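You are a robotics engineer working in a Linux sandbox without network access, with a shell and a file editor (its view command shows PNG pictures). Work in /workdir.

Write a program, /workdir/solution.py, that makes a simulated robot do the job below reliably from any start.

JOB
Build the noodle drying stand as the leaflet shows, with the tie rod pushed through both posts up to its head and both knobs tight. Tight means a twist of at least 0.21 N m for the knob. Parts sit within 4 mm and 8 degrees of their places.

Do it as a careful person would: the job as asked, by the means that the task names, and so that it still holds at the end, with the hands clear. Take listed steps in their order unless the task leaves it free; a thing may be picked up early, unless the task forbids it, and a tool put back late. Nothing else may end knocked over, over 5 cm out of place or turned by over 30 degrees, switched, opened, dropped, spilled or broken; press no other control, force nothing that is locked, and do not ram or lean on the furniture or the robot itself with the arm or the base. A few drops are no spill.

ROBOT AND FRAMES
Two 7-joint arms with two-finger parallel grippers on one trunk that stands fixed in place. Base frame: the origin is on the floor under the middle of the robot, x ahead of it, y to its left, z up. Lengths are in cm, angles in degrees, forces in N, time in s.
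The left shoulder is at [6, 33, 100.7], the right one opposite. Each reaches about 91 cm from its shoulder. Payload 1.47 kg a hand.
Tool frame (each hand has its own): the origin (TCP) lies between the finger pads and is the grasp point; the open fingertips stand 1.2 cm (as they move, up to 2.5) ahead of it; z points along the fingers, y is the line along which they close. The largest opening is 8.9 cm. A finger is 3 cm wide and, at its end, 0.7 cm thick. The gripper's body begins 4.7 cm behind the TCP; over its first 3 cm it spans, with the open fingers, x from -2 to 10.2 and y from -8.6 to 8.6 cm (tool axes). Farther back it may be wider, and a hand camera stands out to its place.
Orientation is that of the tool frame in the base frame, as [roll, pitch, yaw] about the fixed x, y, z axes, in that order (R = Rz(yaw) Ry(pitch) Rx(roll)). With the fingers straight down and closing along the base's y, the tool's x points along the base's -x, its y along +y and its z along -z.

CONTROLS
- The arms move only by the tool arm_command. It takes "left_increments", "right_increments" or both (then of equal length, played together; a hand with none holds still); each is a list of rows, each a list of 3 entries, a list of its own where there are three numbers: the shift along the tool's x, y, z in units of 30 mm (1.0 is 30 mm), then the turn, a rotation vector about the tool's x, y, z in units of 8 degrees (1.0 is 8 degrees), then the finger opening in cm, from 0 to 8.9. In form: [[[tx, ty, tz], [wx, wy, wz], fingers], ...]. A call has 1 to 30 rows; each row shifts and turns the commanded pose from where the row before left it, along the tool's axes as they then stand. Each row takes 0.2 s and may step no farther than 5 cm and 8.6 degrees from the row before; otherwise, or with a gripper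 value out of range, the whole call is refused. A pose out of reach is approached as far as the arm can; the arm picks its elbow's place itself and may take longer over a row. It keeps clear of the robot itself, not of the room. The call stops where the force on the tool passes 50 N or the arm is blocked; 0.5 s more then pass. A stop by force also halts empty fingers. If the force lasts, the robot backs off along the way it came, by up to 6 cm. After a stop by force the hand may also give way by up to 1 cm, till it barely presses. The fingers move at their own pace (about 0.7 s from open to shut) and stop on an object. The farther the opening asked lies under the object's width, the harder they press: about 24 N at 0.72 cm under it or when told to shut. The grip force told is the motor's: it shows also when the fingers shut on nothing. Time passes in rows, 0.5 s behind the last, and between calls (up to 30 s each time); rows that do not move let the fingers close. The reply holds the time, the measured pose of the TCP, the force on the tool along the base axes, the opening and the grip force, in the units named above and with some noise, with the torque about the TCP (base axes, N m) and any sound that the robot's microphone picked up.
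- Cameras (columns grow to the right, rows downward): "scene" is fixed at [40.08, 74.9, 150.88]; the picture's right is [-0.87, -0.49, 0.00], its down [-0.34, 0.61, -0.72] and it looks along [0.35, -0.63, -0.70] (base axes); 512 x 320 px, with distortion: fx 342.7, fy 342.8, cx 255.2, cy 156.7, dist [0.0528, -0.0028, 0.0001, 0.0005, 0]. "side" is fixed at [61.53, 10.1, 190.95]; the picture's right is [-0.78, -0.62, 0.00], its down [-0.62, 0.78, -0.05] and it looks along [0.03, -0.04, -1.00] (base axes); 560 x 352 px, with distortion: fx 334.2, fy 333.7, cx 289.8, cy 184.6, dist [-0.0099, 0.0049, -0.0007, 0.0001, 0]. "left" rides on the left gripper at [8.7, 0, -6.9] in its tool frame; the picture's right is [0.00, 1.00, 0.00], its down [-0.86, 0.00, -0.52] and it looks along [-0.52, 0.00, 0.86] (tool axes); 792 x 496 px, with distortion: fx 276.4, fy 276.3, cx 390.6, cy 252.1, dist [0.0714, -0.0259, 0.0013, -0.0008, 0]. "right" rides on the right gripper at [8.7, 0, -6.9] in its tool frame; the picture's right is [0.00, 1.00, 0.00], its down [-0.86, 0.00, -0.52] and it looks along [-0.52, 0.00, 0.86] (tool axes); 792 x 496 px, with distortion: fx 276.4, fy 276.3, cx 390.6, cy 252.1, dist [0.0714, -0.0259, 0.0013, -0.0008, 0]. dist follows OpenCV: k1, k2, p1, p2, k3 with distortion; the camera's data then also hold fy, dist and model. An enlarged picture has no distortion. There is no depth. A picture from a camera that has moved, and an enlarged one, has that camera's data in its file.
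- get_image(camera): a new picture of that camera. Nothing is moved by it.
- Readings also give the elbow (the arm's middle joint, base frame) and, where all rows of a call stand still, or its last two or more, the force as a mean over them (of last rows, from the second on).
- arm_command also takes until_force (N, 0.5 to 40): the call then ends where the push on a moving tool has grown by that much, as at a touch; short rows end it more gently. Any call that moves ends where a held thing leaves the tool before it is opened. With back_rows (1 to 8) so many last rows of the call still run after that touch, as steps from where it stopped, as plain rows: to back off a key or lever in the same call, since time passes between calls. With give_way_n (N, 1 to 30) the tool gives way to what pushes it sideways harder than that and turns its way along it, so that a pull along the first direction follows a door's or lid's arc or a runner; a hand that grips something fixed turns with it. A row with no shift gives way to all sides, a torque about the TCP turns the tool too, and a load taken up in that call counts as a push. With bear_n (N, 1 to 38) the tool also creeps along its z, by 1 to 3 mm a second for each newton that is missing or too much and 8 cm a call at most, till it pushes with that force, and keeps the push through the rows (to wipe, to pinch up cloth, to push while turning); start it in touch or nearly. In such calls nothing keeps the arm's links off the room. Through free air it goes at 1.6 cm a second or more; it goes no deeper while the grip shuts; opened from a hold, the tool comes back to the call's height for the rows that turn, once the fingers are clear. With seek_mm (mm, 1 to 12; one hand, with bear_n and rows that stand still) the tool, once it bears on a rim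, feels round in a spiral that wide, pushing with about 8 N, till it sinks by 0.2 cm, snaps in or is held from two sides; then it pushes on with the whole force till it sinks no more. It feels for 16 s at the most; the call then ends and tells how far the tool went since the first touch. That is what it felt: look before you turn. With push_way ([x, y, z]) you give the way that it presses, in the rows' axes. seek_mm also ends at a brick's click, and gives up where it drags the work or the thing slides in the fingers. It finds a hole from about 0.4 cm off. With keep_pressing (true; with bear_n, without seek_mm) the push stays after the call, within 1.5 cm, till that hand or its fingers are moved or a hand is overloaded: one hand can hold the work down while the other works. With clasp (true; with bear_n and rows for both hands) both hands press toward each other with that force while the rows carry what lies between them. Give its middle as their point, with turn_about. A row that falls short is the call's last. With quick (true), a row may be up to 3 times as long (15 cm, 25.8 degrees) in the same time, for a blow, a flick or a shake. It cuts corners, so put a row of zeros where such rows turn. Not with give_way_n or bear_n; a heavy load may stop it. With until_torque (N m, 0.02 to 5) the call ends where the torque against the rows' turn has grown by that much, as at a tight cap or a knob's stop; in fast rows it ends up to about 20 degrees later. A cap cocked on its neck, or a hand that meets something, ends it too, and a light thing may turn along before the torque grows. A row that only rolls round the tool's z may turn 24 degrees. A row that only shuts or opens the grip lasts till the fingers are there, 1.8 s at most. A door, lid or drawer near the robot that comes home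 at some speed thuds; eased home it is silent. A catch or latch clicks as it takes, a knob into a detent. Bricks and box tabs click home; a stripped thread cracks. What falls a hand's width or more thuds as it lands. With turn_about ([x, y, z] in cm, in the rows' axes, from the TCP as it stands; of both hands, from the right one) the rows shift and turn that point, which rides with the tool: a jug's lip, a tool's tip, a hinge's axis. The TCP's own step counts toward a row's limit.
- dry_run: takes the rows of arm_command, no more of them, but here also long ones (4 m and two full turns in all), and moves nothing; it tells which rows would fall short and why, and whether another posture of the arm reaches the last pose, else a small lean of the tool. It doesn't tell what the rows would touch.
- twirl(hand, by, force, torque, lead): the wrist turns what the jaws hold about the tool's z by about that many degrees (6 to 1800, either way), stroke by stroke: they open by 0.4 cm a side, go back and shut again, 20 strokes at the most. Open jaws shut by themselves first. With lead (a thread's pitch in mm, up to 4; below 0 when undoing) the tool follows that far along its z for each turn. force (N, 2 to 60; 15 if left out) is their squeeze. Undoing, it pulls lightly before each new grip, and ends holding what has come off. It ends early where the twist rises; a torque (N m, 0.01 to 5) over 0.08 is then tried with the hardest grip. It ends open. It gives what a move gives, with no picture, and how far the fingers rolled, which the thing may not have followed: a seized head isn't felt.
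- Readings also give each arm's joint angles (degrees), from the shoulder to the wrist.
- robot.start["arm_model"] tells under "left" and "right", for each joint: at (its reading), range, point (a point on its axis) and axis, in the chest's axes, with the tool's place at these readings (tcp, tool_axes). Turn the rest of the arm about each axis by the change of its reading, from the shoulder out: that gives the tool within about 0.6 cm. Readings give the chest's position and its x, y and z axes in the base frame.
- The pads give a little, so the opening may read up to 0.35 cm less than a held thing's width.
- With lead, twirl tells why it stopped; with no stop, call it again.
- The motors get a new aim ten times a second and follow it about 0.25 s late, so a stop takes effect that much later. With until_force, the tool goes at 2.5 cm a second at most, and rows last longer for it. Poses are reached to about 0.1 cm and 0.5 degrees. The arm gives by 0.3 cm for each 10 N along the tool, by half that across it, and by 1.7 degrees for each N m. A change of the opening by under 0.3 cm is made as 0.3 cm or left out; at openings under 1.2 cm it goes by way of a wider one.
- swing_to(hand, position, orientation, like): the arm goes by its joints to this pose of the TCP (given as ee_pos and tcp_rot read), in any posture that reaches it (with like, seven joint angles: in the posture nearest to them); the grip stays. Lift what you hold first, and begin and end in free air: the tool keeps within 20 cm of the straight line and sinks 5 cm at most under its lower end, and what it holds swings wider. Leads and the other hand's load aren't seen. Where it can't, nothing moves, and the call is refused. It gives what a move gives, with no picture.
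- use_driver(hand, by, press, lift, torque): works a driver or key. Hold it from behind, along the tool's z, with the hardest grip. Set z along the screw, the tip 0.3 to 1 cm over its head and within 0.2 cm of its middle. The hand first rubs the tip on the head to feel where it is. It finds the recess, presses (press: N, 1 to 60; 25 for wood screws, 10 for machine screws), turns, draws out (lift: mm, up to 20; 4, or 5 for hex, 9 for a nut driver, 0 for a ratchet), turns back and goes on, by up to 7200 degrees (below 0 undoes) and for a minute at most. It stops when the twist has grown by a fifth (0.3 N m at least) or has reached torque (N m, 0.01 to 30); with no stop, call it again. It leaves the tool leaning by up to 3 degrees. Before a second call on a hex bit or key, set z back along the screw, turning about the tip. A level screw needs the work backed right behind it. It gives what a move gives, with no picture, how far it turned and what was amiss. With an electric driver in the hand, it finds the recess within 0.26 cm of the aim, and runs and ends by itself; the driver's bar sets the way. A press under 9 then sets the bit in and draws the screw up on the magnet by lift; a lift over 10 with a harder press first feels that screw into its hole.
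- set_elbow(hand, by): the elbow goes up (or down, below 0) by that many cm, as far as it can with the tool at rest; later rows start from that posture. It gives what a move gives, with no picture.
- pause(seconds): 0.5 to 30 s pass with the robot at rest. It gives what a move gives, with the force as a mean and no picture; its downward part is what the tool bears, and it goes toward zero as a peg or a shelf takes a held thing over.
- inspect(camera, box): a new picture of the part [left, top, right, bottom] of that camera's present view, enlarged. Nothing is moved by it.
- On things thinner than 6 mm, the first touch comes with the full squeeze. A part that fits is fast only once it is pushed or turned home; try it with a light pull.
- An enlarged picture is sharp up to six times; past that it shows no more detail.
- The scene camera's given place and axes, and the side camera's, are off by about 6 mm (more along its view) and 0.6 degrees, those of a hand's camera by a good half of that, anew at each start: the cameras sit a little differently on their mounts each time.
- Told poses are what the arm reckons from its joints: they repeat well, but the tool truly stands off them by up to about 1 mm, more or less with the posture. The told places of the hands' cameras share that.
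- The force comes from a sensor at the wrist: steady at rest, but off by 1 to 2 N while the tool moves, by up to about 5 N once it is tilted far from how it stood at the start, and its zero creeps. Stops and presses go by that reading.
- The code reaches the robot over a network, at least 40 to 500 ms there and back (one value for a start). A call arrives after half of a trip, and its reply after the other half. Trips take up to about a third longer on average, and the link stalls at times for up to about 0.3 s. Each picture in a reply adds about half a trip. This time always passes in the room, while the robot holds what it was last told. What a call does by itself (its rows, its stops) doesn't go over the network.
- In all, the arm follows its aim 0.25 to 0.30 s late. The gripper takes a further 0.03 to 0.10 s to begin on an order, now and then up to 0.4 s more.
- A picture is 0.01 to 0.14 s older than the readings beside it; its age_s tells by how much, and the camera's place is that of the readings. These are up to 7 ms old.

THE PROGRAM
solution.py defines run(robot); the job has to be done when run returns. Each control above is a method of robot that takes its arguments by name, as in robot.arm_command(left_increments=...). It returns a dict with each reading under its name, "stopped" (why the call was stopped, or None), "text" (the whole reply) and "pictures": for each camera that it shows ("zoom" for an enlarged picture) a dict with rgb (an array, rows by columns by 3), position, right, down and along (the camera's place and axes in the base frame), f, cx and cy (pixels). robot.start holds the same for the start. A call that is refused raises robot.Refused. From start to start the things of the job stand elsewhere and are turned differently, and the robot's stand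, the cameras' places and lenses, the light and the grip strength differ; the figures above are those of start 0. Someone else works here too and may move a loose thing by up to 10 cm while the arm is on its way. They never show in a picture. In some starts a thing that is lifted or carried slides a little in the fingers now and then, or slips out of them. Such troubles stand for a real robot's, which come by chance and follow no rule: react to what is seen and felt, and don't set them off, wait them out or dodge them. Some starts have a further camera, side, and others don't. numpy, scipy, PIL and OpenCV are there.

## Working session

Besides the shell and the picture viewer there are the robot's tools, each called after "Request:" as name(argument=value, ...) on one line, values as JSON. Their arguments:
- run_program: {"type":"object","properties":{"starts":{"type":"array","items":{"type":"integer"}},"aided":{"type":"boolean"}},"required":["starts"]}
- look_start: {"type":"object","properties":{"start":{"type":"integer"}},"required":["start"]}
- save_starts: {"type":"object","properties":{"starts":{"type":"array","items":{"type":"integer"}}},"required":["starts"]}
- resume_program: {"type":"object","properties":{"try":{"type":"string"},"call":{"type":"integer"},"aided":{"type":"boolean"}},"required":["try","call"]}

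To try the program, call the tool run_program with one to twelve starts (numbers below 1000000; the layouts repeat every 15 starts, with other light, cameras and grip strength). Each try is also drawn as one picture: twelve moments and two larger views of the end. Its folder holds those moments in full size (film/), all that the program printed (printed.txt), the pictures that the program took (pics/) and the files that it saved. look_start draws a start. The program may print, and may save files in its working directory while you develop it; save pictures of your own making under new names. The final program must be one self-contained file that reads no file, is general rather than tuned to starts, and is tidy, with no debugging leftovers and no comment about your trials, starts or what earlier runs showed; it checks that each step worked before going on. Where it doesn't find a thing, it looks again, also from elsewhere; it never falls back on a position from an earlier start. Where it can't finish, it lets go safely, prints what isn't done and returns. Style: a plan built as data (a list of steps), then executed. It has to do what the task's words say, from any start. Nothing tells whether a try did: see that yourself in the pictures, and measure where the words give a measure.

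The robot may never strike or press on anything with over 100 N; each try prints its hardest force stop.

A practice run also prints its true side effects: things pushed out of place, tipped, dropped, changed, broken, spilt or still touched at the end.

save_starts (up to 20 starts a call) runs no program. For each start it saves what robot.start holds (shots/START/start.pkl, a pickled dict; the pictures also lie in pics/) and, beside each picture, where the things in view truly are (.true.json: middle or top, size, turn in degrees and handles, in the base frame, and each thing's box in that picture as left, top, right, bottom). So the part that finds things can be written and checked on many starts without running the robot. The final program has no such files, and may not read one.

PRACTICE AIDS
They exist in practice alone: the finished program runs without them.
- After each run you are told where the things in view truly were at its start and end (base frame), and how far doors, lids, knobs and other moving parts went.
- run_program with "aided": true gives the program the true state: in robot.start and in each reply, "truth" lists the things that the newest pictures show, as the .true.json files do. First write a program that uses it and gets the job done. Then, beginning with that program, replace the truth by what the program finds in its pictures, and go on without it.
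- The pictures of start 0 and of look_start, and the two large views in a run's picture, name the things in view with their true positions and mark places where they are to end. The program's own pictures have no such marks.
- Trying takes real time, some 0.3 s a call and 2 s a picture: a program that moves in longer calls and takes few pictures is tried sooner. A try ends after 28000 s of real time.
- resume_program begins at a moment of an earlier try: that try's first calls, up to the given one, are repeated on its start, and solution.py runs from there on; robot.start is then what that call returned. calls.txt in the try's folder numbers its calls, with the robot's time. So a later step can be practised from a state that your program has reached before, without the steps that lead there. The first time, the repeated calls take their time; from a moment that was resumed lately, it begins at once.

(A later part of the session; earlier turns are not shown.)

```bash
cd /workdir; for s in 0 3; do sed -n '/===== 3/,$p' runs/012_start$s/log.txt | cut -c1-200; done
```

```text
===== 3 right post from call 80
  #81 140s swing l [ 59.19   4.27 108.09] f [ 0.4 -0.1 -0.6] tq [ 0.02 -0.03 -0.06] gap 1.47 q [-43  19  58 123 -69 -29  36]   
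  #82 142s arm_c l [59.19  4.27 85.33] f [ 0.4 -0.2  0.2] tq [ 0.1   0.04 -0.04] gap 1.47 q [-15  49  31 129 -38 -51 -15] 6  
  #83 144s swing r [ 65.37 -25.08 108.  ] f [0.4 0.3 0. ] tq [-0.04  0.05  0.  ] gap 3.33 q [ 8 28  0 61  0 91  8]   
  #84 147s arm_c r [ 71.39 -24.39  86.98] f [ 0.  -0.1  0.2] tq [ 0.01  0.01 -0.01] gap 3.33 q [ 8 43  0 71  0 66  9] 6  
* measure post 0.95 202 [-0.   -0.01  0.03  0.07 -0.   -0.  ] | est-true [-0.08 -0.04  0.02] post yaw -91.0 tilt 90
  #86 149s arm_c r [ 71.3  -24.41  80.73] f [0.3 0.  0.3] tq [0.   0.04 0.  ] gap 3.33 q [ 8 47  0 74  0 58  8] 2  
* measure post 0.93 397 [-0.02  0.    0.    0.   -0.   -0.  ] | est-true [-0.07 -0.04  0.04] post yaw -91.0 tilt 90
  #88 150s arm_c r [ 71.34 -24.35  79.37] f [0.6 0.2 0.5] tq [-0.03  0.1  -0.01] gap 3.33 q [ 8 48  0 75  0 57  8] 1  
  #89 152s arm_c r [ 71.29 -24.34  76.79] f [0.1 0.1 0. ] tq [-0.01  0.02  0.  ] gap 3.33 q [ 8 51  0 75  0 54  8] 6 {'until_force': 6} 
  #90 154s arm_c r [ 71.29 -24.34  76.81] f [0.5 0.1 0.2] tq [-0.01 -0.02  0.01] gap 2.21 q [ 8 51  0 75  0 54  9] 1  
  #91 155s arm_c r [ 71.25 -24.32  80.8 ] f [ 0.3  0.3 -1. ] tq [-0.06  0.03 -0.01] gap 2.21 q [ 8 47  0 74  0 58  9] 3  
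  #92 160s arm_c r [ 69.88 -10.58  92.25] f [ 0.1  0.3 -0.7] tq [-0.01  0.02 -0.04] gap 2.21 q [ 63  63 -43 113  34 -58  25] 18  
  #93 161s arm_c r [ 69.9  -10.61  90.06] f [ 0.5  0.1 -0.5] tq [-0.01  0.05 -0.03] gap 2.21 q [ 62  66 -42 111  36 -60  25] 1  
* board 0.92 218 [-0.05 -0.17  0.04  0.   -0.   -0.14]
* measure post 0.89 279 [-0.28  0.12  0.01  0.52  0.67  0.01] | est-true [-0.18 -0.04  0.01] post yaw -87.0 tilt 0
* aim error [-0.19  0.23 -0.02  0.57  0.62 -0.04]
  #96 162s arm_c r [ 69.94 -10.66  90.1 ] f [ 0.2  0.5 -0.8] tq [ 0.    0.01 -0.07] gap 2.21 q [ 62  67 -42 111  36 -60  24] 1  
  #97 163s arm_c r [ 69.93 -10.66  90.08] f [ 0.   0.8 -0.6] tq [-0.01  0.03 -0.12] gap 2.21 q [ 62  67 -42 111  36 -60  24] 1  
  #98 164s arm_c r [ 69.97 -10.72  90.04] f [-0.1  0.6 -0.7] tq [-0.01  0.03 -0.09] gap 2.21 q [ 62  67 -42 111  36 -60  25] 1  
  #99 168s arm_c r [ 70.07 -10.64  87.28] f [0.7 1.9 0.5] tq [ 0.16 -0.03  0.01] gap 2.21 q [ 60  71 -40 107  38 -62  25] 13 {'until_force': 8} ["stopped in row 13 (right hand): the force on the tool 
* post seated [ 0.21  0.11 -0.06  0.15 -0.43  0.46]
  #100 169s arm_c r [ 70.09 -10.75  87.23] f [0.  0.5 0.3] tq [-0.01  0.05 -0.06] gap 3.33 q [ 60  72 -40 107  38 -62  25] 1  
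  #101 170s arm_c r [ 64.07 -11.13  87.16] f [0.1 0.5 0.1] tq [ 0.    0.02 -0.06] gap 3.33 q [ 65  67 -38 120  40 -69  26] 4  
* board 0.94 281 [ 0.01  0.16  0.04  0.   -0.    0.06]
* measure post 0.95 376 [-0.2  -0.17  0.02 -0.06  0.39 -1.04] | est-true [-0.09 -0.06  0.01] post yaw -87.0 tilt 0
* post stands [ 0.01 -0.05 -0.04  0.1  -0.05 -0.58]
  #104 173s arm_c l [ 59.21   4.27 108.07] f [-0.4 -0.2 -0.1] tq [ 0.07 -0.01  0.03] gap 1.47 q [-42  19  57 123 -69 -30  36] 6  
  #105 176s swing l [ 41.98  37.99 110.05] f [0.7 0.1 0.4] tq [0.   0.14 0.  ] gap 1.47 q [ -8 -38  -1 135   3  64 -10]   
  #106 178s arm_c r [ 64.17 -11.18 108.03] f [ 0.4 -0.2  0. ] tq [-0.01  0.    0.04] gap 3.33 q [ 79  33 -53 130  31 -54   8] 6  
  #107 181s swing r [ 41.96 -38.05 110.01] f [0.2 0.3 0.1] tq [-0.04  0.03 -0.01] gap 3.33 q [ -8 -38  -1 135   3  64 -10]   
===== 4 tie rod, through the right post from call 107
  #108 185s arm_c l [ 57.32 -11.06 107.91] f [ 0.1  0.5 -0.3] tq [ 0.07  0.01 -0.06] gap 1.47 q [-66 -56  94 117   2  -7  56] 13  
  #109 186s arm_c l [ 57.54 -11.    85.4 ] f [ 0.2 -0.4 -0.4] tq [ 0.09 -0.02  0.06] gap 1.47 q [-72 -87 109 116  19 -18  72] 6  
  #110 188s swing r [ 69.81 -43.57 108.08] f [0.1 0.2 0.5] tq [-0.03  0.07 -0.03] gap 3.33 q [-59   8  50 116 -22  10  17]   
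  #111 191s arm_c r [ 69.84 -43.61  87.78] f [-0.1 -0.5 -0.5] tq [ 0.03 -0.07  0.05] gap 2.4 q [ 21  36 -45 118 -50 -30  60] 6  
* measure tie rod 0.89 193 [ 0.39 -0.08  0.76 -0.28  0.98 -0.  ] | est-true [0.04 0.04 0.35] rod prop yaw -99.0 tilt 0
  #113 192s arm_c r [ 70.49 -43.73  81.07] f [-0.4  0.5 -0.2] tq [-0.06 -0.04 -0.04] gap 2.4 q [ 22  48 -45 116 -40 -36  58] 2  
* measure tie rod 0.82 349 [ 0.57 -0.01  0.89  0.06  0.08  0.  ] | est-true [ 0.9  -0.12 -0.26] rod prop yaw -99.0 tilt 0
  #115 193s arm_c r [ 71.47 -43.83  79.05] f [ 0.2 -0.3  0.1] tq [0.02 0.04 0.03] gap 2.4 q [ 19  52 -43 112 -39 -36  59] 1  
  #116 195s arm_c r [ 71.38 -43.95  76.77] f [-1.2  0.4  4.3] tq [-0.09  0.06 -0.04] gap 2.43 q [ 19  56 -43 111 -36 -38  57] 6 {'until_force': 6} 
  #117 196s arm_c r [ 71.4  -44.08  76.78] f [-0.8 -0.9  4.7] tq [-0.09  0.06 -0.06] gap 1.22 q [ 19  56 -43 111 -35 -39  57] 1  
  #118 198s arm_c r [ 71.34 -43.91  80.53] f [ 0.1  0.3 -1.3] tq [-0.03  0.01 -0.04] gap 1.22 q [ 19  50 -44 113 -42 -35  59] 3  
  #119 202s arm_c r [ 72.59 -32.28  86.43] f [ 0.4  0.1 -1.4] tq [0.   0.04 0.03] gap 1.22 q [-52  90  89  66 -40  74 -91] 13  
  #120 203s arm_c r [ 72.29 -30.05  86.38] f [ 0.4  0.2 -1.3] tq [0.   0.05 0.05] gap 1.22 q [-52  91  90  70 -42  73 -88] 1  
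* board 0.84 394 [ 0.09  0.1  -0.03  0.   -0.    0.11]
* measure post 0.88 214 [-0.01 -0.01  0.01  0.11  0.37  0.48] | est-true [ 0.08  0.02 -0.  ] post yaw -87.0 tilt 0
* post on board [ -0.   -13.04  -1.95   0.2    0.32  -0.1 ]
* measure tie rod 0.56 147 [-0.16 -0.14 -1.69  0.4  -2.03 -0.07] | est-true [ 0.07 -0.08 -0.34] tie rod yaw 2.0 tilt 94
Traceback (most recent call last):
  File "solution.py", line 1137, in run
    try: step(job,*arguments)
         ~~~~^^^^^^^^^^^^^^^^
  File "solution.py", line 1036, in enter_tie_rod
    job.aim(hand, lambda: entered(-0.8), [near])
    ~~~~~~~^^^^^^^^^^^^^^^^^^^^^^^^^^^^^^^^^^^^^
  File "solution.py", line 927, in aim
    self.measure_load(hand, self.look(hand, posts), **options)
    ~~~~~~~~~~~~~~~~~^^^^^^^^^^^^^^^^^^^^^^^^^^^^^^^^^^^^^^^^^
  File "solution.py", line 912, in measure_load
    self.measure(hand.load, views, lambda T: doubt([0.5, 0.1, 0.5], [droop, 3, droop], inv(T) @ pads), slips)
    ~~~~~~~~~~~~^^^^^^^^^^^^^^^^^^^^^^^^^^^^^^^^^^^^^^^^^^^^^^^^^^^^^^^^^^^^^^^^^^^^^^^^^^^^^^^^^^^^^^^^^^^^^
  File "solution.py", line 827, in measure
    raise Trouble(f"the {part.name} is not seen where it should be")
<run_path>.Trouble: the tie rod is not seen where it should be

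===== 3 right post from call 80
  #81 140s swing l [ 58.74   2.52 108.17] f [-3.5  0.9  1.4] tq [ 0.12 -0.06  0.29] gap 1.48 q [-47  22  66 125 -61 -25  26]   
  #82 142s arm_c l [58.75  2.49 85.44] f [-3.2  0.8  1.8] tq [0.16 0.   0.27] gap 1.48 q [-14  49  34 129 -33 -51 -18] 6  
  #83 145s swing r [ 65.7  -26.42 108.14] f [ 0.1 -0.2  0.5] tq [0.02 0.04 0.  ] gap 3.32 q [ 6 28  0 60  0 92  1]   
  #84 148s arm_c r [ 69.59 -25.94  86.99] f [0.2 0.1 0.1] tq [-0.01  0.04  0.  ] gap 3.32 q [ 6 38  0 79  0 63  1] 6  
* measure post 0.98 204 [ 0.08 -0.02 -0.04  0.1  -0.   -0.  ] | est-true [0.05 0.03 0.09] post yaw -85.0 tilt 90
  #86 149s arm_c r [ 69.65 -26.1   80.85] f [ 0.1 -0.1  0.3] tq [0.01 0.03 0.  ] gap 3.32 q [ 6 43  0 82  0 55  1] 2  
* measure post 0.96 404 [ 0.03 -0.    0.    0.01 -0.   -0.  ] | est-true [0.05 0.03 0.05] post yaw -85.0 tilt 90
  #88 151s arm_c r [ 69.62 -26.01  79.42] f [-0.1  0.   0.2] tq [0. 0. 0.] gap 3.32 q [ 6 44  0 82  0 54  1] 1  
  #89 152s arm_c r [ 69.63 -26.15  76.76] f [0.  0.  0.2] tq [-0.01  0.01  0.  ] gap 3.32 q [ 6 47  0 82  0 51  1] 6 {'until_force': 6} 
  #90 154s arm_c r [ 69.66 -26.14  76.8 ] f [0.  0.  0.3] tq [-0.01 -0.01  0.  ] gap 2.19 q [ 6 47  0 82  0 51  1] 1  
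  #91 155s arm_c r [ 69.64 -26.11  80.8 ] f [ 0.  -0.1 -1. ] tq [0.01 0.   0.  ] gap 2.19 q [ 6 43  0 81  0 56  1] 3  
  #92 160s arm_c r [ 69.48 -12.39  92.4 ] f [ 0.4 -0.5 -0.6] tq [-0.01  0.04  0.07] gap 2.19 q [ 52  55 -29 114  31 -66  13] 18  
  #93 161s arm_c r [ 69.41 -12.35  90.29] f [ 0.3 -0.6 -1.2] tq [-0.01 -0.04  0.1 ] gap 2.19 q [ 51  59 -28 112  33 -67  14] 1  
* board 0.91 274 [ 0.08  0.03 -0.05 -0.   -0.    0.11]
* measure post 0.87 276 [ 0.09  0.01 -0.04  0.42 -0.27  0.  ] | est-true [-0.01  0.03  0.05] post yaw -88.0 tilt 0
* aim error [-0.06 -0.03  0.07  0.42 -0.37 -0.34]
  #96 163s arm_c r [ 69.57 -12.13  90.2 ] f [ 0.1 -0.5 -1. ] tq [-0.01 -0.02  0.09] gap 2.19 q [ 51  58 -28 112  32 -66  13] 1  
  #97 164s arm_c r [ 69.53 -12.32  90.25] f [ 0.3 -0.6 -1.2] tq [ 0.   -0.04  0.1 ] gap 2.19 q [ 51  59 -28 112  33 -66  14] 1  
  #98 165s arm_c r [ 69.59 -12.27  90.24] f [ 0.3 -0.7 -1.3] tq [-0.01 -0.05  0.11] gap 2.19 q [ 51  59 -28 112  32 -66  14] 1  
  #99 168s arm_c r [ 69.54 -12.29  87.49] f [ 0.1 -0.6  0.3] tq [ 0.01 -0.03  0.09] gap 2.19 q [ 50  63 -27 109  33 -68  14] 13 {'until_force': 8} ["stopped in row 13 (right hand): the force on the to
* post seated [ 0.02 -0.06 -0.02 -0.07 -0.09  0.16]
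  #100 170s arm_c r [ 69.54 -12.29  87.47] f [ 0.4 -0.5 -0.3] tq [-0.01 -0.02  0.08] gap 3.32 q [ 50  63 -27 109  33 -68  14] 1  
  #101 171s arm_c r [ 63.58 -12.52  87.55] f [ 0.4 -0.5 -0.4] tq [-0.01 -0.03  0.09] gap 3.32 q [ 53  58 -25 122  36 -75  15] 4  
* board 0.91 313 [-0.03 -0.01  0.01 -0.   -0.    0.01]
* measure post 0.93 380 [-0.01 -0.03 -0.01  0.08  0.09 -1.1 ] | est-true [0.   0.05 0.03] post yaw -88.0 tilt 0
* post stands [ 0.01 -0.09 -0.03  0.    0.   -0.93]
  #104 174s arm_c l [ 58.8    2.53 108.14] f [-3.1  0.7  1.6] tq [ 0.14 -0.02  0.26] gap 1.48 q [-44  20  62 125 -61 -27  28] 6  
  #105 177s swing l [ 42.    37.99 110.08] f [-0.5  0.5  0.6] tq [-0.05 -0.05 -0.02] gap 1.48 q [ -7 -39  -2 135   2  63 -10]   
  #106 179s arm_c r [ 63.57 -12.54 108.04] f [ 0.1 -0.4 -0.4] tq [ 0.   -0.03  0.07] gap 3.32 q [ 61  23 -32 131  34 -58  -6] 6  
  #107 183s swing r [ 42.05 -37.9  109.99] f [ 0.  -0.1  0. ] tq [0.01 0.01 0.  ] gap 3.32 q [-10 -38   0 135   4  64 -11]   
===== 4 tie rod, through the right post from call 107
  #108 186s swing l [ 57.02 -12.68 108.17] f [-3.1  2.4  2.9] tq [ 0.    0.29 -0.27] gap 1.48 q [ 85  38 -32  87  97 -37 -60]   
  #109 188s arm_c l [ 57.23 -12.52  85.32] f [-3.3  3.1  3.1] tq [-0.02  0.31 -0.35] gap 1.48 q [ 83  64 -30  95  70 -42 -11] 6  
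  #110 190s swing r [ 70.38 -45.05 108.03] f [-0.1  0.  -0.9] tq [-0.02 -0.07  0.02] gap 3.32 q [ 25   8 -35 114  22  10 -19]   
  #111 192s arm_c r [ 70.33 -45.38  87.94] f [ 0.1 -0.9 -0.5] tq [ 0.06 -0.03  0.1 ] gap 2.4 q [-45  39  50 116  53 -29 -68] 6  
* measure tie rod 0.99 201 [ 0.34 -0.13  0.54 -0.2   1.03 -0.  ] | est-true [0.02 0.03 0.47] rod prop yaw -99.0 tilt 0
  #113 194s arm_c r [ 70.73 -45.4   81.29] f [ 0.1 -0.5 -0.3] tq [ 0.04 -0.01  0.05] gap 2.4 q [-44  50  49 114  42 -35 -64] 2  
* measure tie rod 0.93 370 [ 0.25 -0.01  0.69  0.01  0.28  0.  ] | est-true [ 0.69 -0.08  0.14] rod prop yaw -99.0 tilt 0
  #115 195s arm_c r [ 71.54 -45.44  79.31] f [ 0.2 -0.7 -0.7] tq [ 0.03 -0.03  0.07] gap 2.4 q [-43  54  48 110  43 -35 -67] 1  
  #116 197s arm_c r [ 71.51 -45.5   77.07] f [ 0.  -0.3 -0.2] tq [ 0.02 -0.02  0.04] gap 2.4 q [-44  58  48 110  37 -37 -65] 5 {'until_force': 6} 
  #117 198s arm_c r [ 71.5  -45.48  77.07] f [-0.1 -0.4 -0.1] tq [ 0.03 -0.06  0.07] gap 1.21 q [-44  58  48 110  37 -37 -65] 1  
  #118 200s arm_c r [ 71.45 -45.49  80.97] f [ 0.3 -0.6 -2. ] tq [ 0.03 -0.05  0.06] gap 1.21 q [-43  51  48 112  43 -33 -66] 3  
  #119 204s arm_c r [ 71.79 -34.01  86.39] f [ 0.3 -0.3 -1.1] tq [0.01 0.06 0.04] gap 1.21 q [ -49   68   59   70   -2   66 -108] 13  
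  #120 205s arm_c r [ 71.67 -31.69  86.41] f [ 0.3  0.2 -1.5] tq [0.01 0.05 0.02] gap 1.21 q [ -48   67   60   73   -2   64 -108] 1  
* board 0.80 413 [ 0.05  0.03  0.01 -0.   -0.   -0.06]
* measure post 0.81 204 [ 0.08 -0.04  0.   -0.05 -0.23 -2.89] | est-true [0.08 0.06 0.05] post yaw -88.0 tilt 0
* post on board [  0.09 -13.11  -1.94  -0.04  -0.22  -3.82]
* measure tie rod 0.64 168 [-0.09 -0.08 -0.64 -0.04 -1.34 -0.01] | est-true [-0.06  0.15  0.58] rod prop yaw 3.0 tilt 10
* aim error [-0.07 -0.16 -0.58 -0.4  -1.41 -0.12]
  #123 208s arm_c r [ 71.62 -31.01  86.  ] f [ 0.1 -0.3 -1.2] tq [0.02 0.03 0.01] gap 1.21 q [ -48   66   59   75   -2   62 -107] 1  
* board 0.81 414 [-0.02 -0.    0.01 -0.   -0.   -0.  ]
* measure post 0.89 213 [-0.02  0.02 -0.   -0.03 -0.03  1.6 ] | est-true [0.03 0.09 0.05] post yaw -88.0 tilt 0
* post on board [  0.07 -13.09  -1.95  -0.08  -0.25  -2.22]
* measure tie rod 0.89 210 [-0.35 -0.   -0.64 -0.09 -0.34 -0.  ] | est-true [0.04 0.06 0.06] tie rod yaw 2.0 tilt 90
* aim error [-0.26 -0.01 -0.59 -0.14 -0.62 -0.01]
  #126 210s arm_c r [ 71.76 -30.49  85.61] f [ 0.2 -0.4 -0.8] tq [-0.02  0.05  0.03] gap 1.21 q [ -48   66   59   76   -3   60 -106] 1  
* board 0.81 406 [ 0.    0.01  0.01 -0.   -0.   -0.01]
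* measure post 0.85 206 [-0.08  0.03 -0.    0.03  0.24  1.72] | est-true [-0.    0.12  0.05] post yaw -88.0 tilt 0
* post on board [ -0.01 -13.05  -1.95  -0.05  -0.01  -0.5 ]
* measure tie rod 0.87 206 [-0.04  0.04  0.12 -0.14  0.1   0.01] | est-true [0.02 0.07 0.05] tie rod yaw 2.0 tilt 90
* aim error [-0.11  0.05 -0.01  0.28  0.51 -0.04]
  #129 212s arm_c r [ 71.71 -30.43  85.63] f [ 0.2 -0.3 -1.2] tq [0.03 0.04 0.02] gap 1.21 q [ -47   66   59   75   -3   61 -106] 1  
  #130 213s arm_c r [ 71.75 -30.48  85.63] f [ 0.  -0.2 -1.3] tq [0.01 0.04 0.  ] gap 1.21 q [ -48   66   59   76   -3   61 -107] 1  
  #131 214s arm_c r [ 71.74 -30.48  85.59] f [-0.1 -0.2 -1.1] tq [-0.01  0.03  0.  ] gap 1.21 q [ -48   66   59   76   -2   60 -106] 1  
  #132 215s arm_c r [ 71.68 -28.83  85.63] f [ 0.2 -2.3 -1.1] tq [-0.04  0.05  0.06] gap 1.21 q [ -47   66   59   78   -2   58 -105] 6 {'until_force': 10} 
* tie 1 [ 0.01  0.01  0.86  0.06 -0.14  0.01]
  #133 218s arm_c r [ 71.66 -26.84  85.61] f [ 0.1 -4.2 -1.1] tq [-0.06  0.06  0.1 ] gap 1.21 q [ -46   65   59   79   -2   56 -104] 8 {'until_force': 10} 
* tie 3 [-0.01 -0.03  2.84  0.15  0.09  0.04]
  #134 222s arm_c r [ 71.57 -21.93  85.69] f [ 0.4 -6.8  0.3] tq [-0.08  0.07  0.03] gap 1.21 q [ -43   64   60   83   -2   50 -102] 18 {'until_force': 10} 
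* tie 8 [-0.19 -0.14  7.75  0.21  0.57 -0.19]
  #135 226s arm_c r [ 71.21 -16.76  85.62] f [ 0.5 -7.6  1. ] tq [-0.1   0.07  0.  ] gap 1.21 q [-39  64  60  85  -2  46 -99] 18 {'until_force': 10} 
* tie 13 [ 0.02 -0.08 12.94 -0.26 -0.21 -0.06]
  #136 228s arm_c r [ 71.17 -16.86  85.58] f [ 0.3 -0.1  0.4] tq [-0.03  0.05  0.03] gap 2.45 q [-39  64  60  85  -2  46 -99] 1  
  #137 230s arm_c r [ 70.94 -18.12  89.5 ] f [-0.2  0.3  0.4] tq [-0.07  0.04  0.  ] gap 2.45 q [-41  60  62  85   0  50 -98] 3  
* board 0.32 158 [-0.02  0.02  0.01  0.   -0.   -0.36]
Traceback (most recent call last):
  File "solution.py", line 1137, in run
    try: step(job,*arguments)
         ~~~~^^^^^^^^^^^^^^^^
  File "solution.py", line 1042, in enter_tie_rod
    views = job.look(hand, [near, far])
  File "solution.py", line 917, in look
    self.follow_stand(views)
    ~~~~~~~~~~~~~~~~~^^^^^^^
  File "solution.py", line 813, in follow_stand
    raise Trouble("the board is no longer where it was")
<run_path>.Trouble: the board is no longer where it was
```

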